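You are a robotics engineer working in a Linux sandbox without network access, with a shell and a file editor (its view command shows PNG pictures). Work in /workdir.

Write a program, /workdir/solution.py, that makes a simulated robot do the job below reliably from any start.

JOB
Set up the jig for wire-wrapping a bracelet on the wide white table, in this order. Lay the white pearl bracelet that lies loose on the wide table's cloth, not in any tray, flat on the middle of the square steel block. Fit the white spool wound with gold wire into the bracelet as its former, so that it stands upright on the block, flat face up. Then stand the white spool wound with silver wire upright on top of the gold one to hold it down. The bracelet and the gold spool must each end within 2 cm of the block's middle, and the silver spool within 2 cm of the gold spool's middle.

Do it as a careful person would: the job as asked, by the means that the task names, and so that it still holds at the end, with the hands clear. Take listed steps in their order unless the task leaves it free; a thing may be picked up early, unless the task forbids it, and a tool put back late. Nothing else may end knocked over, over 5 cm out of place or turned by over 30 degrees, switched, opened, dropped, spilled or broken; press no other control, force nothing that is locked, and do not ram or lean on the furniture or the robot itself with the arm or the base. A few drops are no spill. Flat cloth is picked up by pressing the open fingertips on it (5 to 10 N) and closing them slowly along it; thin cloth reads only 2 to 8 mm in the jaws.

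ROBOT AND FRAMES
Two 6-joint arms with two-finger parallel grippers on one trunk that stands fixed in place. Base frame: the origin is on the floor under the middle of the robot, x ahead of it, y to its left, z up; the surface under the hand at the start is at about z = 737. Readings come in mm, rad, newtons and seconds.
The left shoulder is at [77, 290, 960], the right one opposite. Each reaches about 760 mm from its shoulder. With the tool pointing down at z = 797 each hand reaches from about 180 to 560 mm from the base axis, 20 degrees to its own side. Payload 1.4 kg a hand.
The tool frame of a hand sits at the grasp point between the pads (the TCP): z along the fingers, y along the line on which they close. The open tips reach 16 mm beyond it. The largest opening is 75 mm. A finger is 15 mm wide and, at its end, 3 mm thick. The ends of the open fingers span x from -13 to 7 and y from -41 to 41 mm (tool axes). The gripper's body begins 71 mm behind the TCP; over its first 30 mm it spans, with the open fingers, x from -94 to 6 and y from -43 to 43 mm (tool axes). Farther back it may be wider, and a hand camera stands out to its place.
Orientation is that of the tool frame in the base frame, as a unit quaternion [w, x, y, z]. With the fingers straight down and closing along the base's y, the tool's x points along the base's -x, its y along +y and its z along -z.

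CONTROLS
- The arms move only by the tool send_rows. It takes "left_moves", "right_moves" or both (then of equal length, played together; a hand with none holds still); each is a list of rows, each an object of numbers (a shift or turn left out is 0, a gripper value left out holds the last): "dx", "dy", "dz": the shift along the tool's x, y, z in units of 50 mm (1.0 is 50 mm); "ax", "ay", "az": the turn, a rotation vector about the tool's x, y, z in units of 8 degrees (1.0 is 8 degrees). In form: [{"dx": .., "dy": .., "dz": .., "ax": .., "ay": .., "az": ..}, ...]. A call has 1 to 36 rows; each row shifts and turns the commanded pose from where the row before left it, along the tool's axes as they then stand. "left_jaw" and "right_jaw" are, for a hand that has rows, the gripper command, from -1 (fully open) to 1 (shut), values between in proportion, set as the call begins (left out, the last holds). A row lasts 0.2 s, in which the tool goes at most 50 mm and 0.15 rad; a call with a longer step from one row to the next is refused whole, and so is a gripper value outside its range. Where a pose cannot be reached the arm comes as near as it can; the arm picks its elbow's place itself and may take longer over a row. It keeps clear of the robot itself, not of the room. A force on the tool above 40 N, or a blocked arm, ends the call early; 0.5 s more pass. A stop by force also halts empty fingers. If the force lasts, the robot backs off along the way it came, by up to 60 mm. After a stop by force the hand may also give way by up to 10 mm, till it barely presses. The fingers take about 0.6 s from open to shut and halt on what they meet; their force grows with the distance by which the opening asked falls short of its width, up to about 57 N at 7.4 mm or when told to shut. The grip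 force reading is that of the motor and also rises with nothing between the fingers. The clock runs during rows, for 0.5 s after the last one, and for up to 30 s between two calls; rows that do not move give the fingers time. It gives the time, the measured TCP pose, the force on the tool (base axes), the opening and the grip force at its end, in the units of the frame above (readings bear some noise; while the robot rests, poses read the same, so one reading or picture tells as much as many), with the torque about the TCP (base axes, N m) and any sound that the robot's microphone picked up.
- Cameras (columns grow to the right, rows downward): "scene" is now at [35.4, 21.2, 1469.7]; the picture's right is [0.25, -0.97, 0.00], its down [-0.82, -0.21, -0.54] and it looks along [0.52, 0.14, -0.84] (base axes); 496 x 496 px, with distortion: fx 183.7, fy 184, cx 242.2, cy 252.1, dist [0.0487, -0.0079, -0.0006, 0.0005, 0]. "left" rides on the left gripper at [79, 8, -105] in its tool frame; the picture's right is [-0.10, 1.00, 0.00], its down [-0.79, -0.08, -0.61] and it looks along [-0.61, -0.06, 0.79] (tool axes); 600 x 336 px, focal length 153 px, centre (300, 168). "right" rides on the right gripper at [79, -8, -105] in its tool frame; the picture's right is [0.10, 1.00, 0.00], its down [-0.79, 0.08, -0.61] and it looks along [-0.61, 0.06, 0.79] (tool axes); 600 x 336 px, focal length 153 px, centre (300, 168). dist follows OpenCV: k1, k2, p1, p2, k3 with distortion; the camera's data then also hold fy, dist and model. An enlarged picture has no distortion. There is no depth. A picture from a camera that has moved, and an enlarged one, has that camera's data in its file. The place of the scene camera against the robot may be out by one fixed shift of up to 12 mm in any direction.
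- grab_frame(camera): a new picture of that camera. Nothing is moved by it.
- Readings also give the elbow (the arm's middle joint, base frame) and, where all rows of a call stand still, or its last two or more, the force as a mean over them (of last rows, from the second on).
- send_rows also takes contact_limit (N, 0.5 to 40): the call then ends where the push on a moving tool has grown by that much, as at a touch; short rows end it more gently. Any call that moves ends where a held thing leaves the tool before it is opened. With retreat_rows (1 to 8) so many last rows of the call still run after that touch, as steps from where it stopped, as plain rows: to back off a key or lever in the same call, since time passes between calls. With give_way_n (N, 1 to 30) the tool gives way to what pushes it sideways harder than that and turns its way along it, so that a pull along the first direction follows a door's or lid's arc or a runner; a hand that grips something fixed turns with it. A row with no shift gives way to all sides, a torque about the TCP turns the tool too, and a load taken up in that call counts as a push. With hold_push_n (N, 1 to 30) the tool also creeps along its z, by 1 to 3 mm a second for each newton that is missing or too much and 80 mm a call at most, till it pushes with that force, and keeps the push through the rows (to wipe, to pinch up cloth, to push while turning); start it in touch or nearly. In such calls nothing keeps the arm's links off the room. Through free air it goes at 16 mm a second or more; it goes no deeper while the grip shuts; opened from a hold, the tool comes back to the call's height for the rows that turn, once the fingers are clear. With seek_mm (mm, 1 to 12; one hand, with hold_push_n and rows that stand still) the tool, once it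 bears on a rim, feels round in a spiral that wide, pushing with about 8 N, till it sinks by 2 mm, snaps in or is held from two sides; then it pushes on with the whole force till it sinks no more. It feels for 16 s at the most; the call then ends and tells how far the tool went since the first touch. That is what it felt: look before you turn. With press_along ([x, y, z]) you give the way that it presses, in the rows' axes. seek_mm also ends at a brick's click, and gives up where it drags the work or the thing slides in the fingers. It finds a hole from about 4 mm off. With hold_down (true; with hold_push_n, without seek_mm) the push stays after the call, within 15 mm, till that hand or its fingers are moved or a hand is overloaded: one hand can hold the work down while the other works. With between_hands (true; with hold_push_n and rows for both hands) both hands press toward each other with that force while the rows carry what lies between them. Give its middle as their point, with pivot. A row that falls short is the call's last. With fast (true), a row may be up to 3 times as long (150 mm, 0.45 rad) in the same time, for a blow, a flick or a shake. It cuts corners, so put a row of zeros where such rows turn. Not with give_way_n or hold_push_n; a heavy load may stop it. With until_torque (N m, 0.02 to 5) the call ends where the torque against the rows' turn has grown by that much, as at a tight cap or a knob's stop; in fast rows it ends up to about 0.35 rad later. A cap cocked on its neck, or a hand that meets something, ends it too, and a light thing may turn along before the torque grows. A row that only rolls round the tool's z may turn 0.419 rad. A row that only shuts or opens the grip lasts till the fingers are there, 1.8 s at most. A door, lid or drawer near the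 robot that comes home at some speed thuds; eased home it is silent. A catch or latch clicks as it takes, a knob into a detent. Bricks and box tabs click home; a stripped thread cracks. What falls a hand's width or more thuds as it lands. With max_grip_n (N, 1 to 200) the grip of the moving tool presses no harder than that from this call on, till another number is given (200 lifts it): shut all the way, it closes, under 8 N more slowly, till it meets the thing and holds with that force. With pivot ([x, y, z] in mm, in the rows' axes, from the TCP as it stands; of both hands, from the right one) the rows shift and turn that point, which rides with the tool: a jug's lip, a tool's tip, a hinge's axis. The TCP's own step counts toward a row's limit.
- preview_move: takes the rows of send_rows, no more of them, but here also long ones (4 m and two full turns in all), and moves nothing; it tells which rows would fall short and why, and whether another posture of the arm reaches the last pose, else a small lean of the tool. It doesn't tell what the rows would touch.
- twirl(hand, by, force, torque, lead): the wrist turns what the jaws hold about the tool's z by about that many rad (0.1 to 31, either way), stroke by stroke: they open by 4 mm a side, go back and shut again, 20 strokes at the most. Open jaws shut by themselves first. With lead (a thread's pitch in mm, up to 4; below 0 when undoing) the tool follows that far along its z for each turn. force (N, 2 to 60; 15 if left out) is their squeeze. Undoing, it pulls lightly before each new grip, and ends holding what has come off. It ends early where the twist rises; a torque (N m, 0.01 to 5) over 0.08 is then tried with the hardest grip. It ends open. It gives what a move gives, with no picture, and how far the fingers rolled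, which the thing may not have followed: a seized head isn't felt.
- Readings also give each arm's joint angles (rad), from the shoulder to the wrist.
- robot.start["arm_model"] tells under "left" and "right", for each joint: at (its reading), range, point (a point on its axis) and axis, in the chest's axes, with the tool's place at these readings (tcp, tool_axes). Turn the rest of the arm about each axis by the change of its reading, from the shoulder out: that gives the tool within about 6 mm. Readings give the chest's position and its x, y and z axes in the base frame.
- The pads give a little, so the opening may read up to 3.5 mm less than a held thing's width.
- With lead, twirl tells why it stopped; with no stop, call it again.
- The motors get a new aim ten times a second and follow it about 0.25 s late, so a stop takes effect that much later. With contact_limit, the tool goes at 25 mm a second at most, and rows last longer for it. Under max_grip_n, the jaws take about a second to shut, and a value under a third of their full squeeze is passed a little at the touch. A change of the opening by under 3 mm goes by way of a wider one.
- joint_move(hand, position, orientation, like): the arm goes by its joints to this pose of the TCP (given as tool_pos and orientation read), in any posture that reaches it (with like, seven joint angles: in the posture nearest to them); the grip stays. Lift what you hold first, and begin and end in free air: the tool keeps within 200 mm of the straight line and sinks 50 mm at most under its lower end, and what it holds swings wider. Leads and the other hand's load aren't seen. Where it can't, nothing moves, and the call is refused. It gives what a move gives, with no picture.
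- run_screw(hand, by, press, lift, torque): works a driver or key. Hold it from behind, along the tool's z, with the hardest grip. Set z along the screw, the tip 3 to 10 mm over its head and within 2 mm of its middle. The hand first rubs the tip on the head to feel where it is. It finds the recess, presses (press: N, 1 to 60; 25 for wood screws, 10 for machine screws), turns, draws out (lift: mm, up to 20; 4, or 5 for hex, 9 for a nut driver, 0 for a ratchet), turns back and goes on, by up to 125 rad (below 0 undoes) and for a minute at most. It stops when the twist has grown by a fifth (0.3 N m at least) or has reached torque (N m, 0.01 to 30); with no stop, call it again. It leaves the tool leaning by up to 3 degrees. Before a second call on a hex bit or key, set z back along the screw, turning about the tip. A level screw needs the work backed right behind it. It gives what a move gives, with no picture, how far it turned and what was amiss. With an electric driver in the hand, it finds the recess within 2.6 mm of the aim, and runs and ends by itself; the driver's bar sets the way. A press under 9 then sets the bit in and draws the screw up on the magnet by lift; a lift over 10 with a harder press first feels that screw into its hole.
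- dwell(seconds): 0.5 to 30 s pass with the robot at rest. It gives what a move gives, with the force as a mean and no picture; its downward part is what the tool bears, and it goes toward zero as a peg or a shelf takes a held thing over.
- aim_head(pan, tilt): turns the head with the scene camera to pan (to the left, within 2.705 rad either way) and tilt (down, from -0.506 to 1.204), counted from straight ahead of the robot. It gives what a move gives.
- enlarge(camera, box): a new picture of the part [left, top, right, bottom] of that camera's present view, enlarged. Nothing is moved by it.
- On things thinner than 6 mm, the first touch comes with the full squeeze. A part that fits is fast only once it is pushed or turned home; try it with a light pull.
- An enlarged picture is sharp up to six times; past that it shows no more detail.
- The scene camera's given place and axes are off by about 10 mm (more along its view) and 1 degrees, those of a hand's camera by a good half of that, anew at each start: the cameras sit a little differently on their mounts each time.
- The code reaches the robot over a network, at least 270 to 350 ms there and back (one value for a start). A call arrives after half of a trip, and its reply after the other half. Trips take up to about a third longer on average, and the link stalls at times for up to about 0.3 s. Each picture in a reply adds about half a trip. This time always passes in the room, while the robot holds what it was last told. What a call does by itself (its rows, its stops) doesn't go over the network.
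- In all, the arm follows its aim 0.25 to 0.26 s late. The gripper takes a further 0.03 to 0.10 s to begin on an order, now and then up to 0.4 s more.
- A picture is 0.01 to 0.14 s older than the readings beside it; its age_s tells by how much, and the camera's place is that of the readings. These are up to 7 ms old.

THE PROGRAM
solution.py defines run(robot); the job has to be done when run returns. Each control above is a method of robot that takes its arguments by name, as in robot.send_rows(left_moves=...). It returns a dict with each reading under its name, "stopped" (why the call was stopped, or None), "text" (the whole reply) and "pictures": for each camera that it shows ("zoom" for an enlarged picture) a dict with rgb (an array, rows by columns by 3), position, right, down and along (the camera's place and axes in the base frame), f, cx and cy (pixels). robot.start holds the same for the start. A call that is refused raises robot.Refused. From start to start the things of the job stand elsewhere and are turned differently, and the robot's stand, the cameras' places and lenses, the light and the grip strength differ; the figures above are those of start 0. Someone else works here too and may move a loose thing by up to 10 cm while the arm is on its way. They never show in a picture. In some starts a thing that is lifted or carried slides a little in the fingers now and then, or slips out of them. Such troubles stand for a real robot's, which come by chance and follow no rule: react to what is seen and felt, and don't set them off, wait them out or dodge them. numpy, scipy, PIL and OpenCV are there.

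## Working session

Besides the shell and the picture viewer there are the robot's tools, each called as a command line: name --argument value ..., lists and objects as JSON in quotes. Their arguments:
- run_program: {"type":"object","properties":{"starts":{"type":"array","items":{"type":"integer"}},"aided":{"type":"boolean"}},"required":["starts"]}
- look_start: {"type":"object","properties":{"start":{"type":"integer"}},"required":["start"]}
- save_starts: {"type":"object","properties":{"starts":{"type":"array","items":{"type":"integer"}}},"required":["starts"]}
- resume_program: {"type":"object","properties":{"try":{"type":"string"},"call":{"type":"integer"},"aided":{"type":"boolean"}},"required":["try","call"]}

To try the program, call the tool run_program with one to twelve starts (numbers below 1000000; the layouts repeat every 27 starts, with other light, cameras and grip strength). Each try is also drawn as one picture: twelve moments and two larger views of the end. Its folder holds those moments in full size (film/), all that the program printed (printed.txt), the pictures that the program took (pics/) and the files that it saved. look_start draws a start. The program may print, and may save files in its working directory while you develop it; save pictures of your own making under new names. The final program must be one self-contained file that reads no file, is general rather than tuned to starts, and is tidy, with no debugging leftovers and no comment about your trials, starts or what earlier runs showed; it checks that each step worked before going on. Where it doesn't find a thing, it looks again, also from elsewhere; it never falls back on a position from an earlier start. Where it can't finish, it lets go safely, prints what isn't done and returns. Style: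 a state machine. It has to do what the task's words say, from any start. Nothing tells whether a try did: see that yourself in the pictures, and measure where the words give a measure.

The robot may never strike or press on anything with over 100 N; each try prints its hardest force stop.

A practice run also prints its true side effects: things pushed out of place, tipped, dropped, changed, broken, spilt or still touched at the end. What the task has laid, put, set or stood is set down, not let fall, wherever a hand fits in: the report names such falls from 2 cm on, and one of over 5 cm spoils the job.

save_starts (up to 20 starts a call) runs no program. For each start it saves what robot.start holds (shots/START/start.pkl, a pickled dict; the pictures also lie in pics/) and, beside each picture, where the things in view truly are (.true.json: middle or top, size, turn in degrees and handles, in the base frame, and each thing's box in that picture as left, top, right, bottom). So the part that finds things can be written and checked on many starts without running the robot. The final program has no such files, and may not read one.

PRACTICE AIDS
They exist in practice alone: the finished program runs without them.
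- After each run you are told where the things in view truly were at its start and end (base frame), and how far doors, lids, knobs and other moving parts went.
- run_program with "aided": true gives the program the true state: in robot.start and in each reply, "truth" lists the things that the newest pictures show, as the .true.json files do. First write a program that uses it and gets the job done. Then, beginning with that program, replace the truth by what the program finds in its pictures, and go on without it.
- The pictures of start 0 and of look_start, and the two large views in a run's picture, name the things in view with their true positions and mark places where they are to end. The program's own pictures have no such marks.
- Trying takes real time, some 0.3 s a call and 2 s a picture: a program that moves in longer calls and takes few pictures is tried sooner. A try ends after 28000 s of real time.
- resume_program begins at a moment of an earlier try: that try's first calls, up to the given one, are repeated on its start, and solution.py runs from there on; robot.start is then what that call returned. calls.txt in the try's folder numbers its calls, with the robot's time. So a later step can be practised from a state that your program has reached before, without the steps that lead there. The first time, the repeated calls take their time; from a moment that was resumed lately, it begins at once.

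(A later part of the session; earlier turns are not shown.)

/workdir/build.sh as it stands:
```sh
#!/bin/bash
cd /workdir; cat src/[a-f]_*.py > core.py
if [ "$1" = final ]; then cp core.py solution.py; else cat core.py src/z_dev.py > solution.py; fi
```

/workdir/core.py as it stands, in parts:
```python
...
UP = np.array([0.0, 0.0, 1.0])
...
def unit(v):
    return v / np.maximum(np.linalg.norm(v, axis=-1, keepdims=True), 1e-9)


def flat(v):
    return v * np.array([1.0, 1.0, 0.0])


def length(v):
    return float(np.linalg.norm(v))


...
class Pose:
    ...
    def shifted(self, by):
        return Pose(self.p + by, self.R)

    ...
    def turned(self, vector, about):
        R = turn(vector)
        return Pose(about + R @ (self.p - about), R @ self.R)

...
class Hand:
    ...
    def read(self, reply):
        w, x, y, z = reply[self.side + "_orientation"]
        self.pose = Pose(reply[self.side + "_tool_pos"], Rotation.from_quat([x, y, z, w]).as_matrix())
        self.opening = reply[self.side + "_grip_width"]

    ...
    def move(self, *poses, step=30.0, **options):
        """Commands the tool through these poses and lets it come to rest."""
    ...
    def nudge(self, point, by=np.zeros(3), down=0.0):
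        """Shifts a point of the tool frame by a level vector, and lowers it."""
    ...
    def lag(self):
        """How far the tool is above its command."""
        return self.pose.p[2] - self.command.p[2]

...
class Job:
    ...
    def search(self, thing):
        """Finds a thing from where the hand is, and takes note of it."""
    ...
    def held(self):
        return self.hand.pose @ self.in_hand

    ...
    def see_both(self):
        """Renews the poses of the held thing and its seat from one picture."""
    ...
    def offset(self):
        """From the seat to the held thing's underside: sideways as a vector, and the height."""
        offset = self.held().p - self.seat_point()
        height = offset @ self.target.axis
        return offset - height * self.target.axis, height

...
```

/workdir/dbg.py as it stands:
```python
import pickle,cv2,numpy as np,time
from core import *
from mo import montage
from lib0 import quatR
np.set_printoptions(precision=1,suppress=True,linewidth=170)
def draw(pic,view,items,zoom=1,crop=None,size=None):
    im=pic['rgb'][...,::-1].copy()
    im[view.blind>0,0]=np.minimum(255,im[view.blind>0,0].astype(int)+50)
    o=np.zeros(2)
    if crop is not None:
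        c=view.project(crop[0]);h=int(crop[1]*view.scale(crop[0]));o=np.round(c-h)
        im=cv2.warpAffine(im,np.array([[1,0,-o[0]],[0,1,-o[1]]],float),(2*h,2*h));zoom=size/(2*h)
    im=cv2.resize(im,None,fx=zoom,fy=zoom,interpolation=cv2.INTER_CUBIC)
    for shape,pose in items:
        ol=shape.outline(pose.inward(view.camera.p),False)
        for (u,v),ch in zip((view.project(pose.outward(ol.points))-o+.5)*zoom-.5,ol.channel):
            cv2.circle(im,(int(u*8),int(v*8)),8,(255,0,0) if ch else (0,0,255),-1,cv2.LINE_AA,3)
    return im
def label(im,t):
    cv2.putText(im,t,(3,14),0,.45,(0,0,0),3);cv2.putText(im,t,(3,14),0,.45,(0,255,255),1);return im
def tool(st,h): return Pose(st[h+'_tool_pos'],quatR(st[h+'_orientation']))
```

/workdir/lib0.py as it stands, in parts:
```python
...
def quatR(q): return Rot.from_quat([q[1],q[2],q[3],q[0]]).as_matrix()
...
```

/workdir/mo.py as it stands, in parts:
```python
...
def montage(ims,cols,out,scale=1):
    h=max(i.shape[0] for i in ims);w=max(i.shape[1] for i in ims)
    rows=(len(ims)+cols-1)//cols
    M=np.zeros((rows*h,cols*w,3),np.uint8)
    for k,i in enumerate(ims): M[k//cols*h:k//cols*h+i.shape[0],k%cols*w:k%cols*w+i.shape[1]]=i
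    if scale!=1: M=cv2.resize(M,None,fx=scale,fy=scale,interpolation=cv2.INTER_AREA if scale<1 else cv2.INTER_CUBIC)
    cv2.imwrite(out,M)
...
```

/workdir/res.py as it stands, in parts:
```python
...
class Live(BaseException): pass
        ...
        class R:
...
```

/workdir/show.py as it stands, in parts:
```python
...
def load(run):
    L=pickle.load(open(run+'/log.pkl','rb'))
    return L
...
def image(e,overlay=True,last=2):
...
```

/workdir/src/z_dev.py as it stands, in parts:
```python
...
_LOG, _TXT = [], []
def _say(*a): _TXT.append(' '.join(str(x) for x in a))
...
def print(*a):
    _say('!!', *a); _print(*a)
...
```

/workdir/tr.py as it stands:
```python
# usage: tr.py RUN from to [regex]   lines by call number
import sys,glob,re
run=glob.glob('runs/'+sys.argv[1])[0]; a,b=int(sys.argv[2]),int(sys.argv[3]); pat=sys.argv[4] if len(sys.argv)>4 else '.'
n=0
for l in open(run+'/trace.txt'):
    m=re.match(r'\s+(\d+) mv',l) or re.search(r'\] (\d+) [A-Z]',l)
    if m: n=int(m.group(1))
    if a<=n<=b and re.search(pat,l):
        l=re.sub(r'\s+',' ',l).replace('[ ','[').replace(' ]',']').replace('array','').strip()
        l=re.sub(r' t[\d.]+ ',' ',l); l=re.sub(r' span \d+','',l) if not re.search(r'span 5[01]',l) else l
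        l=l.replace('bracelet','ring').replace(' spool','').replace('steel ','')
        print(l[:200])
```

```bash
cd /workdir; python3 - <<'E'
import pickle,numpy as np
from core import *
np.set_printoptions(precision=2,suppress=True)
def rel(run,n,sh):
    L=pickle.load(open(f'runs/{run}/log.pkl','rb')); e=L[n-1]
    b={}
    for f in e['fits']:
        if f[0] not in b or f[4]>=b[f[0]][4]: b[f[0]]=f
    s,r=b['Spool'],b['Bracelet']; inw=unit(flat(np.array(sh)-r[2])); side=np.cross(UP,inw)
    d=s[2]-r[2]; lean=s[3][:,2]-r[3][:,2]
    hd=np.degrees(np.arctan2(-inw[1],-inw[0])); ry=np.degrees(np.arctan2(r[3][1,0],r[3][0,0]))
    print(run,n,'out %.1f lat %.1f h %.1f'%(-d@inw,d@side,d@r[3][:,2]),'lean in %.1f side %.1f'%(np.degrees(lean@inw),np.degrees(lean@side)),'ring yaw rel %.0f'%((ry-hd)%360))
for n in (180,182,308,310,556,558,813): rel('015_start5',n,[77,290,0])
rel('016_start5',22,[77,290,0])
print()
import re
for run,sh in (('015_start5',[77,290,0]),('015_start0',[77,290,0]),('015_start3',[77,290,0]),('015_start6',[77,290,0])):
    last=None
    for l in open(f'runs/{run}/trace.txt'):
        m=re.search(r'\] (\d+) [A-Z]',l)
        if m: n=int(m.group(1))
        if ' G out' in l: last=n
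        if ('== unhook' in l or '== release gold' in l) and last: rel(run,last,sh); last=None
L=pickle.load(open('runs/016_start5/log.pkl','rb'))
for e in L:
    if e['call']=='enlarge':
        T=e['r']['truth']; T=T['things'] if isinstance(T,dict) else T
        print([(t['centre'],t['yaw'],t['tilt'],t['foot_top_z']) for t in T if t['name'] in('pearl bracelet','wire spool') and t['centre'][2]>760])
E
```

```text
015_start5 180 out 2.7 lat -0.3 h 4.5 lean in 10.9 side 2.7 ring yaw rel 95
015_start5 182 out 2.5 lat -0.6 h 4.8 lean in 11.3 side 3.4 ring yaw rel 95
015_start5 308 out 2.0 lat -0.8 h 4.9 lean in 14.6 side 4.6 ring yaw rel 95
015_start5 310 out 2.1 lat -0.5 h 4.8 lean in 14.6 side 4.0 ring yaw rel 95
015_start5 556 out 1.2 lat 0.2 h 3.0 lean in 8.2 side 2.5 ring yaw rel 90
015_start5 558 out 1.7 lat -0.1 h 2.7 lean in 8.4 side 3.2 ring yaw rel 90
015_start5 813 out 0.9 lat 0.0 h -1.7 lean in 0.1 side -0.2 ring yaw rel 86
016_start5 22 out 4.4 lat 0.2 h 5.1 lean in 12.2 side 1.7 ring yaw rel 97

015_start5 113 out 0.9 lat -0.2 h 7.1 lean in 5.8 side 0.3 ring yaw rel 96
015_start5 148 out 0.8 lat -0.2 h 7.0 lean in 6.7 side 0.1 ring yaw rel 96
015_start5 177 out 0.7 lat -0.2 h 7.1 lean in 6.4 side 0.2 ring yaw rel 95
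015_start5 236 out 1.4 lat -0.1 h 6.7 lean in 6.1 side -0.1 ring yaw rel 96
015_start5 260 out 0.7 lat -0.1 h 4.5 lean in 6.2 side -2.8 ring yaw rel 91
015_start5 283 out 4.5 lat 0.2 h 7.9 lean in 8.3 side 0.5 ring yaw rel 95
015_start5 305 out 1.2 lat -0.2 h 6.8 lean in 6.7 side -0.1 ring yaw rel 95
015_start5 500 out 1.0 lat -0.1 h 6.7 lean in 6.1 side -0.4 ring yaw rel 94
015_start5 525 out 1.0 lat -0.1 h 7.2 lean in 6.0 side -0.1 ring yaw rel 93
015_start5 553 out 1.2 lat 0.0 h 4.1 lean in 6.3 side -0.6 ring yaw rel 90
015_start5 810 out 0.3 lat -0.2 h 1.0 lean in 1.9 side 0.7 ring yaw rel 86
015_start0 169 out 5.7 lat 0.9 h 7.9 lean in 8.1 side -0.6 ring yaw rel 275
015_start0 198 out 1.2 lat 0.1 h 3.2 lean in 5.7 side 0.0 ring yaw rel 278
015_start3 142 out 0.3 lat -0.3 h 0.8 lean in 1.6 side -0.2 ring yaw rel 264
015_start6 124 out 7.0 lat 0.4 h 10.2 lean in 8.4 side -0.2 ring yaw rel 268
015_start6 153 out 1.2 lat -0.2 h 2.6 lean in 5.6 side 0.4 ring yaw rel 265
[([530.0, 58.0, 769.0], 73.0, 0, [765.0, 773.0]), ([529.0, 59.0, 785.0], 74.0, 6, [769.0, 802.0])]
[([529.0, 58.0, 769.0], 73.0, 0, [765.0, 773.0]), ([530.0, 58.0, 785.0], 74.0, 7, [768.0, 802.0])]
[([530.0, 58.0, 769.0], 73.0, 0, [765.0, 773.0]), ([530.0, 58.0, 785.0], 74.0, 7, [768.0, 802.0])]
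[([532.0, 57.0, 769.0], 73.0, 0, [765.0, 773.0]), ([532.0, 57.0, 785.0], 74.0, 7, [768.0, 802.0])]
[([534.0, 57.0, 769.0], 74.0, 0, [765.0, 773.0]), ([534.0, 56.0, 785.0], 74.0, 8, [768.0, 802.0])]
[([535.0, 56.0, 769.0], 74.0, 0, [765.0, 773.0]), ([536.0, 55.0, 785.0], 74.0, 8, [767.0, 802.0])]
[([537.0, 55.0, 769.0], 74.0, 0, [765.0, 773.0]), ([538.0, 54.0, 785.0], 74.0, 9, [767.0, 802.0])]
[([540.0, 54.0, 769.0], 74.0, 0, [765.0, 773.0]), ([541.0, 53.0, 785.0], 74.0, 9, [766.0, 803.0])]
[([541.0, 54.0, 769.0], 75.0, 0, [765.0, 773.0]), ([542.0, 52.0, 785.0], 74.0, 9, [766.0, 803.0])]
[([541.0, 54.0, 769.0], 75.0, 0, [765.0, 773.0]), ([543.0, 52.0, 785.0], 74.0, 9, [767.0, 803.0])]
[([541.0, 54.0, 769.0], 75.0, 0, [765.0, 773.0]), ([541.0, 53.0, 784.0], 73.0, 13, [764.0, 803.0])]
```

```bash
cd /workdir; python3 show.py '016_start5' 2 1.0 raw 1 9 19 22
```

```text
(no output)
```

View /workdir/v/m.png

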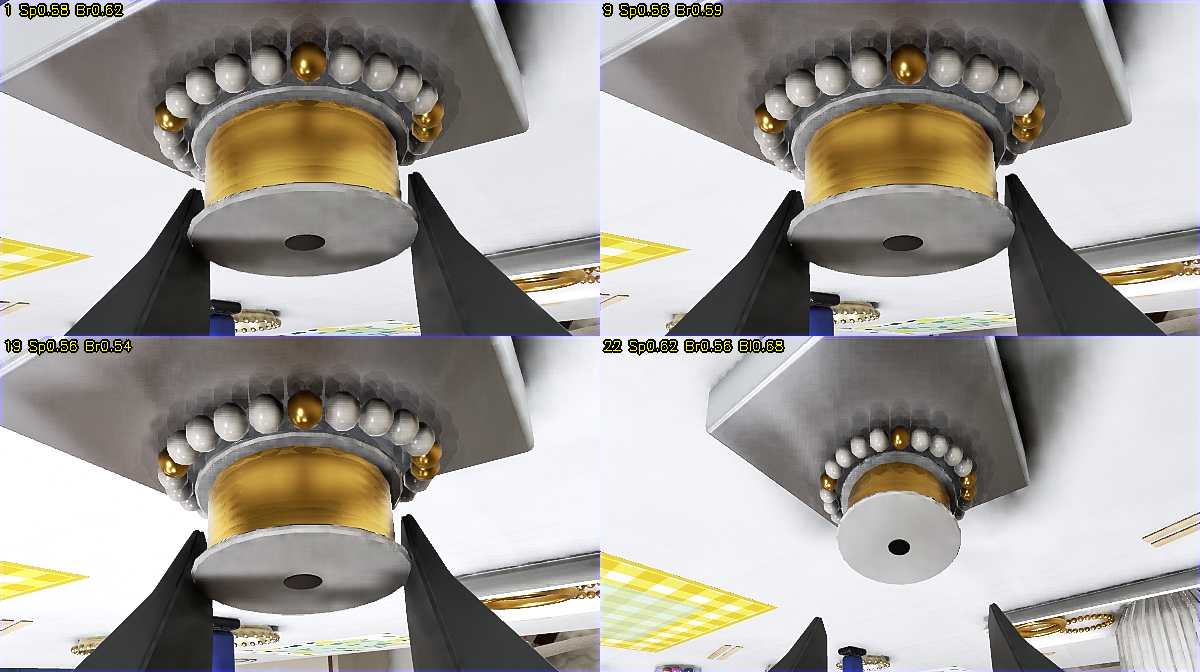

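```bash
cd /workdir; python3 tr.py '015_start5' 800 813 'mv|G out|==' | cut -c1-120; cat > pr_play.py <<'E'
def fine(s, tag):
    s.see_both(); _TXT.pop()
    hand = s.hand; inward = hand.inward(s.target.p); side = np.cross(UP, inward); aside, above = s.offset()
    lean = s.held().axis - s.target.axis
    T = _LOG[-1]['r'].get('truth'); T = T['things'] if isinstance(T, dict) else T or []
    t = [(t['centre'], t['yaw'], t['tilt']) for t in T if t['name'] in ('pearl bracelet', 'wire spool') and 760 < t['centre'][2] < 800]
    _say(f"F {tag} out {-aside @ inward:.2f} lat {aside @ side:.2f} h {above:.1f} lean {np.degrees(lean @ inward):.1f} {np.degrees(lean @ side):.1f} lag {hand.lag():.0f} ring {s.target.p[:2]} yaw {np.degrees(np.arctan2(s.target.R[1,0], s.target.R[0,0])):.1f}", t)
def probe(s):
    hand = s.hand
    fine(s, 'start')
    inward = hand.inward(s.target.p); side = np.cross(UP, inward)
    hand.move(hand.command.shifted(UP * 2))
    for rep in range(2):
        for name, d in (('+s', side), ('-s', -side), ('-s', -side), ('+s', side)):
            hand.nudge(s.in_hand.p, 6 * d); fine(s, name)
    for name, d in (('out', -inward), ('out', -inward), ('in', inward), ('in', inward), ('in', inward), ('out', -inward)):
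        hand.move(hand.command.shifted(5 * d)); fine(s, name)
    for a in (10, 10, 10, -10, -10, -10):
        hand.move(hand.command.turned(UP * np.radians(a), s.held().p)); fine(s, f'tw{a}')
E
python3 res.py pr_play.py '015_start5:809'
```

```text
G out 4.6 lat -1.3 h 9.6 lean 8.4 -0.0 lag -0 1 0 ring 527.2
801 mv l p [517.8 61.4 805.9] d [-6. 2. -0.9] lag [-0. -0.3 0.6] F [7.7, -3.3, 0.0] w 54.2 16.4
G out 0.7 lat -0.3 h 8.0 lean 6.6 -0.1 lag -0 -1 -1 ring 523.2
803 mv l p [515.8 64.7 802.4] d [-2.3 1.5 -2.3] lag [-0.5 2.2 1.1] F [-10.9, 4.9, 1.2] w 54.2 15.9
804 mv l p [515.9 64.2 800.5] d [0.1 -0.5 -1.9] lag [0.7 1.2 1.6] F [6.0, -3.2, -0.3] w 54.2 16.6
805 mv l p [514.8 64.9 799.] d [-1.1 0.7 -1.5] lag [0.6 1.3 2.6] F [4.7, -2.5, 1.0] w 54.2 15.7
806 mv l p [515.1 64.9 798.5] d [0.3 0. -0.5] lag [2. 0.7 4.5] F [6.3, -4.4, 1.3] w 54.2 16.5
807 mv l p [514.8 63.9 798.1] d [-0.3 -1. -0.4] lag [2.9 -0.8 6.5] F [6.4, -3.7, 1.7] w 54.1 16.3
808 mv l p [514.5 62.8 797.6] d [-0.3 -1.1 -0.5] lag [3.7 -2.5 8.5] F [3.8, -1.6, 2.3] w 53.8 16.3
809 mv l p [515. 62.8 798.] d [0.5 0. 0.4] lag [0.5 0. 0.4] F [5.2, -2.3, 0.4] w 53.8 16.0
G out 0.3 lat -0.2 h 1.0 lean 1.9 0.7 lag 0 -1 -0 ring 518.1
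== release gold
811 mv l p [515.1 63.2 797.6] d [-0.1 -0.1 0.1] lag [0.6 0.4 0.] F [4.3, -1.1, -0.4] w 75.0 0.0
812 mv l p [512.5 64.5 841.2] d [-2.6 1.3 43.6] lag [-2. 1.7 -11.4] F [-0.1, 0.0, -1.4] w 75.0 0.0
== inspect gold
== survey gold
[1132.7]
```

resume_program --try "015_start5" --call 809 --aided true

```text
start 5: the program ran to its end; ended at 1135 s after 1 calls; force stops 1, the hardest at 40 N; side effects: bench block is still touched; wire spool was let fall 3 cm into its place; picture: runs/017_start5/film.png
truly, at the start (base frame, mm): pearl bracelet middle [391.0, 2.0, 749.0], turned 66.0 degrees; steel bench block middle [525.0, 60.0, 755.0], turned -4.0 degrees; wire spool middle [623.0, 51.0, 758.0], turned 77.0 degrees; wire spool middle [406.0, 133.0, 758.0], turned 91.0 degrees; resin bottle cap middle [507.0, -585.0, 806.0], turned -17.0 degrees; silicone mat middle [500.0, -310.0, 746.0], turned -1.0 degrees; gingham napkin middle [500.0, -310.0, 745.0], its own corners [[374.0, -457.0, 745.0], [619.0, -463.0, 745.0], [626.0, -163.0, 745.0], [381.0, -157.0, 745.0]], 100% lying open; small resin bottle middle [507.0, -585.0, 770.0], turned -17.0 degrees; necklace cord middle [461.0, -656.0, 746.0]; ultraviolet torch middle [564.0, -637.0, 790.0], turned 48.0 degrees; silicone mat middle [510.0, 411.0, 746.0], turned 7.0 degrees; lemon napkin middle [510.0, 411.0, 745.0], its own corners [[384.0, 264.0, 745.0], [629.0, 258.0, 745.0], [636.0, 558.0, 745.0], [391.0, 564.0, 745.0]], 100% lying open
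truly, at the end (base frame, mm): pearl bracelet middle [483.0, 89.0, 764.0], turned 83.0 degrees; steel bench block middle [530.0, 57.0, 755.0], turned 1.0 degrees; wire spool middle [410.0, -12.0, 758.0], turned 58.0 degrees; wire spool middle [406.0, 133.0, 758.0], turned 91.0 degrees; stirring stick middle [697.0, 213.0, 746.0], turned 25.0 degrees; stirring stick middle [712.0, 220.0, 746.0], turned 25.0 degrees; silicone mat middle [500.0, -310.0, 746.0], turned -1.0 degrees; gingham napkin middle [500.0, -310.0, 745.0], its own corners [[374.0, -457.0, 745.0], [619.0, -463.0, 745.0], [626.0, -163.0, 745.0], [381.0, -157.0, 745.0]], 100% lying open; bangle middle [861.0, 51.0, 762.0], turned 37.0 degrees; bangle middle [861.0, 51.0, 754.0], turned 56.0 degrees; resin bottle cap middle [507.0, -585.0, 806.0], turned -17.0 degrees; silicone mat middle [510.0, 411.0, 746.0], turned 7.0 degrees; lemon napkin middle [510.0, 411.0, 745.0], its own corners [[384.0, 264.0, 745.0], [629.0, 258.0, 745.0], [636.0, 558.0, 745.0], [391.0, 564.0, 745.0]], 100% lying open; small resin bottle middle [507.0, -585.0, 770.0], turned -17.0 degrees; ribbed vase middle [889.0, 189.0, 807.0], turned 0.0 degrees; long china tray middle [889.0, 209.0, 756.0], turned 0.0 degrees
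Traceback (most recent call last):
  File "solution.py", line 1498, in run
    try: probe(job)
         ~~~~~^^^^^
  File "solution.py", line 1510, in probe
    fine(s, 'start')
    ~~~~^^^^^^^^^^^^
  File "solution.py", line 1502, in fine
    s.see_both(); _TXT.pop()
    ~~~~~~~~~~^^
  File "solution.py", line 1429, in w
    r = g(self, *a, **k)
  File "solution.py", line 1097, in see_both
    self.see_held(view, [(seat.shape, self.target)] if seat is self.layout.bracelet else [])
    ~~~~~~~~~~~~~^^^^^^^^^^^^^^^^^^^^^^^^^^^^^^^^^^^^^^^^^^^^^^^^^^^^^^^^^^^^^^^^^^^^^^^^^^^
  File "solution.py", line 1429, in w
    r = g(self, *a, **k)
  File "solution.py", line 1089, in see_held
    raise Setback(f"the {self.thing.name} is not seen in the hand")
<run_path>.Setback: the gold spool is not seen in the hand
```

```bash
cd /workdir; python3 tr.py '015_start3' 130 143 'mv|G out|==' | cut -c1-120;  python3 res.py pr_play.py '015_start3:141'
```

```text
130 mv l p [592.3 -1.3 803.9] d [-0.4 -2.2 2.2] lag [-2. 0.9 -2.2] F [7.0, -4.4, -0.9] w 53.8 15.9 span 506
131 mv l p [592.2 -1.4 803.8] d [-0.1 -0.1 -0.1] lag [-2.7 -0.2 -2.3] F [6.3, -2.6, 0.4] w 53.8 16.3 span 506
132 mv l p [593.4 0.4 803.4] d [1.2 1.8 -0.4] lag [-2.2 0.5 -2.7] F [-0.6, -0.4, 0.3] w 53.8 16.5 span 506
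== insert gold
G out 5.5 lat 1.4 h 9.7 lean 9.0 -0.2 lag -2 1 -2 ring 614.5
134 mv l p [587.3 4.8 798.8] d [-6.2 4.9 -5.] lag [-2.3 -0. -4.3] F [-5.5, 3.2, -0.1] w 53.8 16.6 span 506
G out 0.3 lat -0.3 h 5.1 lean 7.0 -0.0 lag -1 2 -4 ring 611.6
136 mv l p [586. 4.9 797.4] d [-1.4 1.5 -2.] lag [-1.6 -1.1 1.3] F [4.3, -1.9, -0.6] w 53.8 15.8 span 506
137 mv l p [586.1 4.9 796.5] d [0.1 0. -0.9] lag [-0.5 -1.6 2.9] F [11.5, -6.0, 1.4] w 53.8 16.2 span 506
138 mv l p [585.3 4. 795.3] d [-0.8 -0.9 -1.2] lag [-0.3 -3.1 4.3] F [11.8, -7.3, 1.1] w 53.8 16.4 span 506
139 mv l p [585.3 4.2 795.1] d [0. 0.2 -0.2] lag [0.7 -3.5 6.6] F [8.3, -4.9, 1.0] w 53.8 16.6 span 506
140 mv l p [585.7 5.5 794.2] d [0.4 1.3 -0.9] lag [2.1 -2.7 8.3] F [2.9, -2.6, 1.7] w 53.8 16.9 span 506
141 mv l p [585.1 4.2 795.] d [-0.6 -1.3 0.8] lag [-0.6 -1.3 0.8] F [6.3, -3.5, -1.2] w 53.8 16.3 span 506
G out 0.3 lat -0.3 h 0.8 lean 1.6 -0.2 lag 0 1 1 ring 607.7
== release gold
143 mv l p [585.2 4.5 794.6] d [-0.5 -0.2 -0.8] lag [-0.5 -1. 0.4] F [0.3, 0.9, -0.2] w 74.7 0.0 span 506
[189.3]
```

resume_program --try "015_start3" --call 141 --aided true

```text
start 3: the program ran to its end; ended at 225 s after 35 calls; force stops 0; side effects: wire spool is still touched; picture: runs/018_start3/film.png
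truly, at the start (base frame, mm): pearl bracelet middle [452.0, -118.0, 749.0], turned -126.0 degrees; steel bench block middle [586.0, 6.0, 755.0], turned 176.0 degrees; wire spool middle [461.0, 125.0, 758.0], turned 70.0 degrees; wire spool middle [411.0, 6.0, 758.0], turned -142.0 degrees; silicone mat middle [450.0, -360.0, 746.0], turned -1.0 degrees; gingham napkin middle [450.0, -360.0, 745.0], its own corners [[324.0, -507.0, 745.0], [569.0, -513.0, 745.0], [576.0, -213.0, 745.0], [331.0, -207.0, 745.0]], 100% lying open; silicone mat middle [460.0, 361.0, 746.0], turned 7.0 degrees; lemon napkin middle [460.0, 361.0, 745.0], its own corners [[334.0, 214.0, 745.0], [579.0, 208.0, 745.0], [586.0, 508.0, 745.0], [341.0, 514.0, 745.0]], 100% lying open; stirring stick middle [647.0, 163.0, 746.0], turned 25.0 degrees; stirring stick middle [662.0, 170.0, 746.0], turned 25.0 degrees
truly, at the end (base frame, mm): pearl bracelet middle [588.0, 10.0, 769.0], turned -99.0 degrees; steel bench block middle [586.0, 6.0, 755.0], turned 177.0 degrees; wire spool middle [588.0, 10.0, 782.0], turned 102.0 degrees; wire spool middle [411.0, 6.0, 758.0], turned -142.0 degrees; stirring stick middle [647.0, 163.0, 746.0], turned 25.0 degrees; stirring stick middle [662.0, 170.0, 746.0], turned 25.0 degrees; bangle middle [811.0, 1.0, 762.0], turned 37.0 degrees; bangle middle [811.0, 1.0, 754.0], turned 56.0 degrees; ribbed vase middle [839.0, 139.0, 807.0], turned 0.0 degrees; silicone mat middle [450.0, -360.0, 746.0], turned -1.0 degrees; gingham napkin middle [450.0, -360.0, 745.0], its own corners [[324.0, -507.0, 745.0], [569.0, -513.0, 745.0], [576.0, -213.0, 745.0], [331.0, -207.0, 745.0]], 100% lying open; bead bracelet middle [869.0, 54.0, 754.0], turned 30.0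 degrees; long china tray middle [839.0, 159.0, 756.0], turned 0.0 degrees; boxwood posy middle [834.0, 154.0, 880.0], turned 0.0 degrees; resin bottle cap middle [457.0, -635.0, 806.0], turned -17.0 degrees; bead bracelet middle [839.0, 234.0, 754.0], turned 8.0 degrees
truly, parts that move: ultraviolet torch button slides from 0 (shut) to 2 (open) mm: -0 at the start, -0 to -0 on the way, -0 at the end
Traceback (most recent call last):
  File "solution.py", line 1498, in run
    try: probe(job)
         ~~~~~^^^^^
  File "solution.py", line 1519, in probe
    hand.move(hand.command.turned(UP * np.radians(a), s.held().p)); fine(s, f'tw{a}')
    ~~~~~~~~~^^^^^^^^^^^^^^^^^^^^^^^^^^^^^^^^^^^^^^^^^^^^^^^^^^^^^
  File "solution.py", line 1413, in _m
    try: _move(self, *p, **k)
         ~~~~~^^^^^^^^^^^^^^^
  File "solution.py", line 646, in move
    raise Setback(f"the {self.side} arm stopped: {reply['stopped'] or 'out of reach'}")
<run_path>.Setback: the left arm stopped: out of reach
```

```bash
cd /workdir; grep -E '^F|resumed|!!' runs/018*/trace.txt | sed 's/\.0,/,/g;s/\.0\]/]/g' | cut -c1-170
```

```text
resumed 189.3 189.3 left [-0.2  0.1  0. ]
resumed 189.3 189.3 right [ 0.6 -0.4 -1. ]
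F start out 0.03 lat -0.39 h 0.9 lean 1.6 -0.1 lag 1 ring [590.1   3. ] yaw -125.3 [([586, 7, 769], -118, 0), ([586, 7, 779], 77, 2)]
F +s out -0.27 lat 0.27 h 1.0 lean 1.2 0.1 lag -1 ring [588.6   0.7] yaw -125.6 [([586, 6, 769], -118, 0), ([585, 6, 779], 77, 2)]
F -s out -0.10 lat 0.25 h 2.8 lean 1.1 -0.0 lag 0 ring [588.9   3.2] yaw -125.6 [([585, 7, 769], -118, 0), ([585, 7, 781], 77, 2)]
F -s out 0.08 lat -0.97 h 3.0 lean 1.1 0.1 lag 1 ring [590.5   5.6] yaw -125.2 [([587, 8, 769], -118, 0), ([587, 9, 781], 77, 2)]
F +s out -0.76 lat -0.41 h 0.6 lean -0.8 0.0 lag -2 ring [588.    4.1] yaw -125.4 [([585, 9, 769], -118, 0), ([585, 10, 779], 77, 0)]
F +s out 0.27 lat 0.28 h 4.5 lean -0.8 0.3 lag 2 ring [585.9   1.8] yaw -125.9 [([584, 7, 769], -118, 0), ([584, 7, 782], 77, 0)]
F -s out 0.23 lat -0.14 h 0.0 lean -1.0 0.3 lag -3 ring [587.2   3.8] yaw -125.8 [([583, 7, 769], -118, 0), ([584, 7, 778], 77, 0)]
F -s out -0.39 lat -0.95 h 2.6 lean -1.3 0.3 lag -0 ring [589.4   7.5] yaw -125.2 [([585, 10, 769], -118, 0), ([586, 11, 781], 77, 0)]
F +s out -0.43 lat -0.86 h 1.9 lean -1.4 0.4 lag -1 ring [588.    5.3] yaw -125.5 [([585, 11, 769], -118, 0), ([586, 11, 780], 77, 0)]
F out out 0.45 lat -0.38 h 4.5 lean -0.9 0.2 lag 2 ring [592.9   3.1] yaw -125.4 [([590, 8, 769], -118, 0), ([591, 8, 782], 77, 0)]
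F out out 0.26 lat -0.27 h 4.0 lean -1.0 0.2 lag 1 ring [596.9   0.7] yaw -125.5 [([595, 6, 769], -118, 0), ([595, 6, 782], 77, 0)]
F in out -0.57 lat -0.26 h -0.1 lean -0.6 0.2 lag -3 ring [595.9   1.2] yaw -125.3 [([593, 7, 769], -118, 0), ([593, 7, 778], 77, 0)]
F in out 0.76 lat 0.17 h -0.3 lean 0.0 -0.1 lag -2 ring [592.6   3.2] yaw -125.3 [([590, 8, 769], -118, 0), ([589, 9, 778], 77, 1)]
F in out 0.72 lat 0.12 h -0.4 lean -0.2 0.0 lag -2 ring [588.3   5.1] yaw -125.3 [([586, 10, 769], -118, 0), ([585, 11, 778], 77, 0)]
F out out 0.12 lat -0.21 h 7.2 lean -0.6 0.4 lag 4 ring [589.    5.5] yaw -125.5 [([586, 10, 769], -118, 0), ([587, 10, 785], 77, 0)]
F tw10 out -0.33 lat -0.26 h 4.0 lean -1.2 0.2 lag -2 ring [589.7   5.2] yaw -122.4 [([587, 10, 769], -114, 0), ([587, 10, 778], 87, 0)]
F tw10 out -0.22 lat -0.09 h 5.3 lean -0.6 0.1 lag 2 ring [590.3   5. ] yaw -112.7 [([588, 9, 769], -105, 0), ([588, 9, 783], 97, 0)]
!! Traceback (most recent call last):
```

```bash
cd /workdir; python3 - <<'E'
s=open('pr_play.py').read()
open('pr_lib.py','w').write(s[:s.index('def probe')])
E
cat pr_lib.py > pr_tw.py; cat >> pr_tw.py <<'E'
def probe(s):
    hand = s.hand
    fine(s, 'start')
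    inward = hand.inward(s.target.p); side = np.cross(UP, inward)
    hand.move(hand.command.shifted(UP * 1 + 12 * inward)); fine(s, 'in')
    for a in [-4] * 7 + [4] * 10:
        hand.move(hand.command.turned(UP * np.radians(a), s.held().p)); fine(s, f'tw{a}')
E
python3 res.py pr_tw.py '015_start3:141'
```

```text
[189.3]
```

resume_program --try "015_start3" --call 141 --aided true

```text
start 3: the program ran to its end; ended at 228 s after 37 calls; force stops 0; side effects: wire spool is still touched; picture: runs/019_start3/film.png
truly, at the start (base frame, mm): pearl bracelet middle [452.0, -118.0, 749.0], turned -126.0 degrees; steel bench block middle [586.0, 6.0, 755.0], turned 176.0 degrees; wire spool middle [461.0, 125.0, 758.0], turned 70.0 degrees; wire spool middle [411.0, 6.0, 758.0], turned -142.0 degrees; silicone mat middle [450.0, -360.0, 746.0], turned -1.0 degrees; gingham napkin middle [450.0, -360.0, 745.0], its own corners [[324.0, -507.0, 745.0], [569.0, -513.0, 745.0], [576.0, -213.0, 745.0], [331.0, -207.0, 745.0]], 100% lying open; silicone mat middle [460.0, 361.0, 746.0], turned 7.0 degrees; lemon napkin middle [460.0, 361.0, 745.0], its own corners [[334.0, 214.0, 745.0], [579.0, 208.0, 745.0], [586.0, 508.0, 745.0], [341.0, 514.0, 745.0]], 100% lying open; stirring stick middle [647.0, 163.0, 746.0], turned 25.0 degrees; stirring stick middle [662.0, 170.0, 746.0], turned 25.0 degrees
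truly, at the end (base frame, mm): pearl bracelet middle [578.0, 18.0, 769.0], turned -113.0 degrees; steel bench block middle [586.0, 6.0, 755.0], turned 176.0 degrees; wire spool middle [578.0, 18.0, 780.0], turned 89.0 degrees; wire spool middle [411.0, 6.0, 758.0], turned -142.0 degrees; stirring stick middle [647.0, 163.0, 746.0], turned 25.0 degrees; stirring stick middle [662.0, 170.0, 746.0], turned 25.0 degrees; bangle middle [811.0, 1.0, 762.0], turned 37.0 degrees; bangle middle [811.0, 1.0, 754.0], turned 56.0 degrees; silicone mat middle [450.0, -360.0, 746.0], turned -1.0 degrees; gingham napkin middle [450.0, -360.0, 745.0], its own corners [[324.0, -507.0, 745.0], [569.0, -513.0, 745.0], [576.0, -213.0, 745.0], [331.0, -207.0, 745.0]], 100% lying open; ribbed vase middle [839.0, 139.0, 807.0], turned 0.0 degrees; bead bracelet middle [869.0, 54.0, 754.0], turned 30.0 degrees; long china tray middle [839.0, 159.0, 756.0], turned 0.0 degrees; boxwood posy middle [834.0, 154.0, 880.0], turned 0.0 degrees; resin bottle cap middle [457.0, -635.0, 806.0], turned -17.0 degrees; bead bracelet middle [839.0, 234.0, 754.0], turned 8.0 degrees
```

```bash
cd /workdir; grep -E '^F|resumed|!!' runs/019*/trace.txt | sed 's/\.0,/,/g;s/\.0\]/]/g' | cut -c1-170
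```

```text
resumed 189.3 189.3 left [-0.2  0.1  0. ]
resumed 189.3 189.3 right [ 0.6 -0.4 -1. ]
F start out 0.75 lat -0.08 h 0.7 lean 1.8 -0.3 lag 1 ring [590.1   3. ] yaw -125.2 [([586, 7, 769], -118, 0), ([586, 7, 779], 77, 2)]
F in out 0.69 lat -0.06 h 1.3 lean 2.9 -0.4 lag 0 ring [584.6   5.7] yaw -125.2 [([581, 10, 769], -118, 0), ([580, 10, 780], 77, 4)]
F tw-4 out -0.16 lat -0.05 h 1.8 lean 2.6 0.2 lag 0 ring [583.1   5.8] yaw -126.3 [([579, 9, 769], -119, 0), ([579, 9, 780], 73, 4)]
F tw-4 out -0.45 lat -0.43 h 1.4 lean 1.4 0.1 lag -0 ring [579.7   7.6] yaw -128.4 [([576, 11, 769], -121, 0), ([575, 11, 779], 70, 3)]
F tw-4 out -0.18 lat -0.36 h 1.4 lean 1.6 -0.3 lag -0 ring [578.5   6.4] yaw -132.5 [([575, 10, 769], -125, 0), ([574, 10, 779], 66, 3)]
F tw-4 out -0.26 lat -0.53 h 2.6 lean 1.4 -0.0 lag 0 ring [578.1   7.1] yaw -136.5 [([574, 11, 769], -129, 0), ([574, 11, 780], 61, 3)]
F tw-4 out -0.09 lat -0.31 h 4.2 lean 1.5 -0.7 lag 2 ring [578.7   8.6] yaw -140.0 [([575, 12, 769], -132, 0), ([575, 13, 782], 58, 3)]
F tw-4 out -0.13 lat -0.32 h 4.8 lean 1.6 -1.0 lag 2 ring [579.4   8.1] yaw -143.9 [([576, 12, 769], -136, 0), ([575, 13, 783], 53, 3)]
F tw-4 out -0.15 lat -0.31 h 4.5 lean 1.5 -1.1 lag 2 ring [579.3   8.3] yaw -147.7 [([575, 12, 769], -140, 0), ([575, 13, 782], 49, 3)]
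F tw4 out -0.09 lat -0.59 h 1.0 lean 0.7 -0.9 lag -1 ring [579.8   8.5] yaw -148.1 [([577, 14, 769], -140, 0), ([577, 15, 779], 53, 2)]
F tw4 out -0.16 lat -0.77 h 1.2 lean 0.8 -0.9 lag -1 ring [580.7   9.1] yaw -147.2 [([578, 15, 769], -139, 0), ([578, 16, 779], 57, 2)]
F tw4 out 0.30 lat -0.13 h 0.8 lean 0.7 -0.4 lag -1 ring [580.3  11.5] yaw -145.4 [([578, 18, 769], -137, 0), ([578, 18, 779], 61, 2)]
F tw4 out -0.31 lat -0.29 h 0.4 lean -0.8 0.0 lag -2 ring [580.4  12. ] yaw -142.7 [([578, 18, 769], -135, 0), ([578, 18, 778], 65, 0)]
F tw4 out -0.39 lat -0.19 h 0.3 lean -0.8 0.1 lag -2 ring [581.  12.] yaw -140.3 [([579, 18, 769], -132, 0), ([579, 18, 778], 69, 0)]
F tw4 out -0.20 lat -0.09 h 0.5 lean -1.3 -0.0 lag -1 ring [579.9  12.4] yaw -136.2 [([577, 18, 769], -128, 0), ([577, 18, 778], 73, 0)]
F tw4 out -0.14 lat -0.09 h 0.2 lean -1.0 0.0 lag -2 ring [580.3  11.7] yaw -132.4 [([578, 17, 769], -125, 0), ([578, 17, 778], 77, 0)]
F tw4 out -0.12 lat -0.13 h 0.7 lean -1.3 -0.0 lag -1 ring [579.5  12.8] yaw -128.4 [([577, 18, 769], -121, 0), ([577, 18, 779], 81, 1)]
F tw4 out -0.00 lat -0.11 h 2.5 lean -1.1 -0.3 lag 1 ring [580.5  12.1] yaw -124.5 [([578, 17, 769], -117, 0), ([578, 17, 781], 85, 1)]
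F tw4 out -0.03 lat -0.11 h 2.3 lean -1.1 -0.2 lag 1 ring [580.6  12.7] yaw -120.4 [([578, 18, 769], -113, 0), ([578, 18, 780], 89, 1)]
```

```bash
cd /workdir; cat > yaws.py <<'E'
import pickle,glob,sys,numpy as np
from core import *
from lib0 import quatR
for d in sorted(glob.glob('runs/'+sys.argv[1])):
    try: L=pickle.load(open(d+'/log.pkl','rb'))
    except Exception: continue
    def T(e):
        t=e['r'].get('truth'); t=t['things'] if isinstance(t,dict) else t or []
        return [x for x in t if x['name']=='wire spool']
    for i,e in enumerate(L):
        for h in('left','right'):
            if e['call']=='send_rows' and e['args'].get(h+'_jaw')==1 and e['r'][h+'_grip_width']>40:
                R=quatR(e['r'][h+'_orientation']); p=np.array(e['r'][h+'_tool_pos']); cl=np.degrees(np.arctan2(R[1,1],R[0,1]))
                def near(seq):
                    for x in seq:
                        if x['call']=='enlarge':
                            c=[t for t in T(x) if length(np.array(t['centre'])-p)<60]
                            return (c[0]['yaw'],round((c[0]['yaw']-cl)%30,1)) if c else None
                ws=[x['r'][h+'_grip_width'] for x in L[i:i+12] if x['call']=='send_rows']
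                print(d[5:],e['n'],h,'close %.1f'%cl,'before',near(L[i::-1]),'after',near(L[i:]),'w',ws[:7],e['r'][h+'_gripper_force'])
E
python3 yaws.py '0[01]*' | cut -c1-160
```

```text
Traceback (most recent call last):
  File "/workdir/yaws.py", line 12, in <module>
    if e['call']=='send_rows' and e['args'].get(h+'_jaw')==1 and e['r'][h+'_grip_width']>40:
       ~^^^^^^^^
KeyError: 'call'
```

```bash
cd /workdir; sed -i "s/    def T(e):/    if not isinstance(L,list) or not L or not isinstance(L[0],dict) or 'call' not in L[0]: continue\n    def T(e):/" yaws.py; python3 yaws.py '0[01]*' | cut -c1-160
```

```text
008_start0 72 left close 67.7 before None after None w [53.9, 53.9, 53.9, 53.9, 53.9, 53.9, 53.9] 16.6
008_start0 119 left close 49.9 before None after None w [54.6, 54.6, 54.6, 54.6, 54.6, 54.6, 54.6] 16.3
008_start3 68 left close 66.6 before None after None w [54.9, 54.9, 54.9, 54.9, 54.9, 54.9] 15.7
008_start3 134 left close 50.2 before None after None w [53.9, 53.9, 53.9, 53.9, 53.9, 53.9, 53.9] 15.7
009_start0 65 left close 68.9 before None after None w [54.1, 54.1, 54.1, 54.1, 54.1, 54.1, 54.1] 16.1
009_start3 61 left close 66.9 before None after None w [54.7, 54.7, 54.7, 54.7, 54.7, 54.7] 15.7
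010_start0 64 left close 68.9 before None after None w [54.1, 54.1, 54.1, 54.1, 54.1, 54.1] 16.4
010_start3 64 left close 67.0 before None after None w [54.9, 54.9, 54.9, 54.9, 54.9, 54.9] 15.8
012_start0 71 left close 69.0 before None after None w [54.1, 54.1, 33.7, 0.0, 0.0, 75.2] 15.6
012_start0 93 left close 69.2 before None after None w [53.8, 33.0, 0.6, 0.6, 75.2, 75.2] 16.5
012_start0 115 left close 69.2 before None after None w [54.1, 54.1, 54.1, 54.1, 54.1, 54.1] 16.9
012_start0 156 left close 44.3 before None after None w [54.3, 53.7, 53.7, 53.7, 53.7, 53.7] 17.2
012_start0 202 left close 43.9 before None after None w [53.8, 53.8, 53.7, 53.7, 53.7, 53.7] 16.6
012_start0 246 left close 43.8 before None after None w [53.5, 53.5, 53.5, 53.6, 53.6, 53.6] 17.0
012_start3 67 left close 66.9 before None after None w [54.9, 54.9, 54.9, 54.9, 54.9, 54.9] 16.2
012_start3 117 left close 61.0 before None after None w [54.8, 54.8, 54.8, 54.8, 54.8, 54.8] 16.6
012_start3 158 left close 61.8 before None after None w [54.3, 54.3, 54.3, 54.3, 54.3, 54.3] 15.8
012_start3 206 left close 61.6 before None after None w [54.6, 54.6, 54.6, 54.6, 54.6, 54.6] 16.3
012_start3 248 left close 61.8 before None after None w [54.2, 54.2, 54.2, 54.2, 54.2, 54.2] 16.0
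013_start0 67 left close 69.1 before (-98.0, np.float64(12.9)) after (-97.0, np.float64(13.9)) w [54.4, 54.4, 54.4, 54.4, 54.4, 54.4] 16.4
013_start3 71 left close 66.8 before (70.0, np.float64(3.2)) after (70.0, np.float64(3.2)) w [54.7, 54.7, 54.7, 54.7, 54.7, 54.7] 15.8
014_start0 78 left close 68.8 before (-98.0, np.float64(13.2)) after (-96.0, np.float64(15.2)) w [53.5, 53.4, 53.4, 53.4, 53.4, 53.4, 53.4] 17.0
014_start0 137 left close 44.9 before (-120.0, np.float64(15.1)) after (-120.0, np.float64(15.1)) w [53.5, 53.5, 53.5, 53.5, 53.5, 53.5] 17.1
014_start0 194 left close 44.1 before (-120.0, np.float64(15.9)) after (-120.0, np.float64(15.9)) w [53.7, 53.7, 53.7, 53.7, 53.7, 53.3] 17.4
014_start0 248 left close 43.7 before (-120.0, np.float64(16.3)) after (-120.0, np.float64(16.3)) w [53.6, 53.6, 53.6, 53.6, 53.6, 53.6] 16.7
015_start0 102 left close 66.5 before None after None w [54.5, 54.5, 54.5, 36.6, 15.9, 75.0, 75.0] 16.2
015_start0 141 left close 59.1 before None after None w [54.0, 54.0, 54.0, 54.0, 54.0, 54.0, 54.0] 16.3
015_start0 226 right close 137.9 before None after None w [54.5, 33.9, 15.8, 74.9, 74.9, 74.9, 74.9] 15.8
015_start0 259 right close 138.0 before None after None w [54.4, 54.4, 54.4, 53.9, 53.9, 53.9, 53.9] 16.2
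015_start3 102 left close 69.6 before None after None w [54.5, 54.5, 54.5, 54.5, 54.5, 53.8, 53.8] 15.8
015_start3 170 left close 49.5 before None after None w [53.7, 53.7, 53.7, 53.7, 53.7, 53.7, 53.7] 15.8
015_start5 82 left close 66.1 before None after None w [54.1, 54.1, 54.1, 54.1, 54.1, 54.1] 16.0
015_start5 207 left close 62.2 before None after None w [53.8, 53.8, 53.8, 53.8, 53.8, 53.8] 16.5
015_start5 333 left close 62.6 before None after None w [53.7, 53.7, 53.7, 33.0, 12.0, 74.9, 74.9] 16.5
015_start5 366 left close 58.8 before None after None w [54.0, 54.0, 54.0, 54.0, 54.0, 54.0, 54.0] 16.1
015_start5 463 left close 44.6 before None after None w [54.4, 54.4, 54.4, 53.4, 53.4, 53.4, 53.4] 16.1
015_start5 579 left close 62.3 before None after None w [54.1, 54.1, 54.1, 53.4, 53.4, 53.4, 53.4] 16.3
015_start5 709 left close 44.7 before None after None w [53.8, 53.8, 53.8, 36.3, 14.9, 74.7, 74.7] 16.0
015_start5 743 left close 44.3 before None after None w [53.9, 53.9, 53.9, 53.9, 53.9, 33.3, 17.9] 16.2
015_start5 782 left close 62.3 before None after None w [54.6, 54.2, 54.2, 54.2, 54.2, 54.2] 16.2
015_start5 838 left close 64.1 before None after None w [55.0, 55.0, 55.0, 55.0, 55.0, 55.0, 55.0] 15.9
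015_start6 93 left close 72.4 before None after None w [54.7, 54.7, 54.7, 54.7, 54.7, 54.7, 54.7] 17.1
015_start6 182 right close 140.1 before None after None w [55.1, 55.1, 55.1, 55.1, 55.1, 55.1, 55.1] 17.6
```

```bash
cd /workdir; python3 tr.py '015_start5' 66 90 'track|held|search' | cut -c1-120; python3 tr.py '015_start6' 165 190 'track|held|search' | cut -c1-120; python3 - <<'E'
from show import *
a=load('runs/015_start5'); b=load('runs/015_start6'); c=load('runs/015_start0')
def pick(L,lo,hi): return [e for e in L if e['call']=='enlarge' and lo<=e['n']<=hi]
es=pick(a,70,84)[-4:-2]+pick(b,168,183)[-4:-2]
montage([image(e,False) for e in es],2,'v/m.png',1.4)
E
```

```text
search gold [629.1 40.8 748.9] lean [-1.9 -1.5] 70 Sp0.63/1.0 Sp0.63/1.0 Sp0.63/1.0 Sp0.63/1.0 mount [-0.2 1.3 1.]
track gold [627.6 42.4 749.1] lean [-1.9 -1.2] 72 Sp0.55/1.0
track gold [627.7 44.4 749.2] lean [-1.7 -1.3] 76 Sp0.58/1.0
track gold [626.9 46.4 749.8] lean [-1.5 -1.2] 81 Sp0.57/1.0
held [12.2 -0.3 23.9] lean [0. 0.2] 83 Sp0.58/0.8
held [12.7 0. 23.1] lean [0.4 0.8] 86 Sp0.62/0.8
held [12.6 -0.2 23.3] lean [-3.3 -5.6] 88 Sp0.61/0.8
search ring [535.3 48.8 771.4] lean [-2.1 -1.4] 89 Br0.57/0.5 Br0.57/0.5 Br0.57/0.5 Br0.57/0.5 mount [-0.2 1.3 1.]
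held [12.8 -0.1 23.] lean [-3. -5.6] 90 Sp0.60/0.8
track ring [535. 49.3 771.6] lean [-2. -1.3] 90 Sp0.60/0.8 Br0.58/0.6
search silver [425.6 147.1 736.7] lean [0.7 4.8] 166 Sp0.35/1.0 Sp0.54/1.0 Sp0.35/1.0 Sp0.54/1.0 mount [1.9 4.3 -3.9]
track silver [428.4 146.8 737.8] lean [1. 5.4] 168 Sp0.57/1.0
track silver [432.7 144.4 738.4] lean [0.7 5.6] 174 Sp0.63/1.0
track silver [433.2 145. 739.] lean [0.2 5.5] 181 Sp0.64/1.0
held [9.2 -0.2 30.] lean [-0.3 0.1] 183 Sp0.66/0.9
held [10.3 -0.2 28.7] lean [-2. 1.8] 186 Sp0.69/0.9
```

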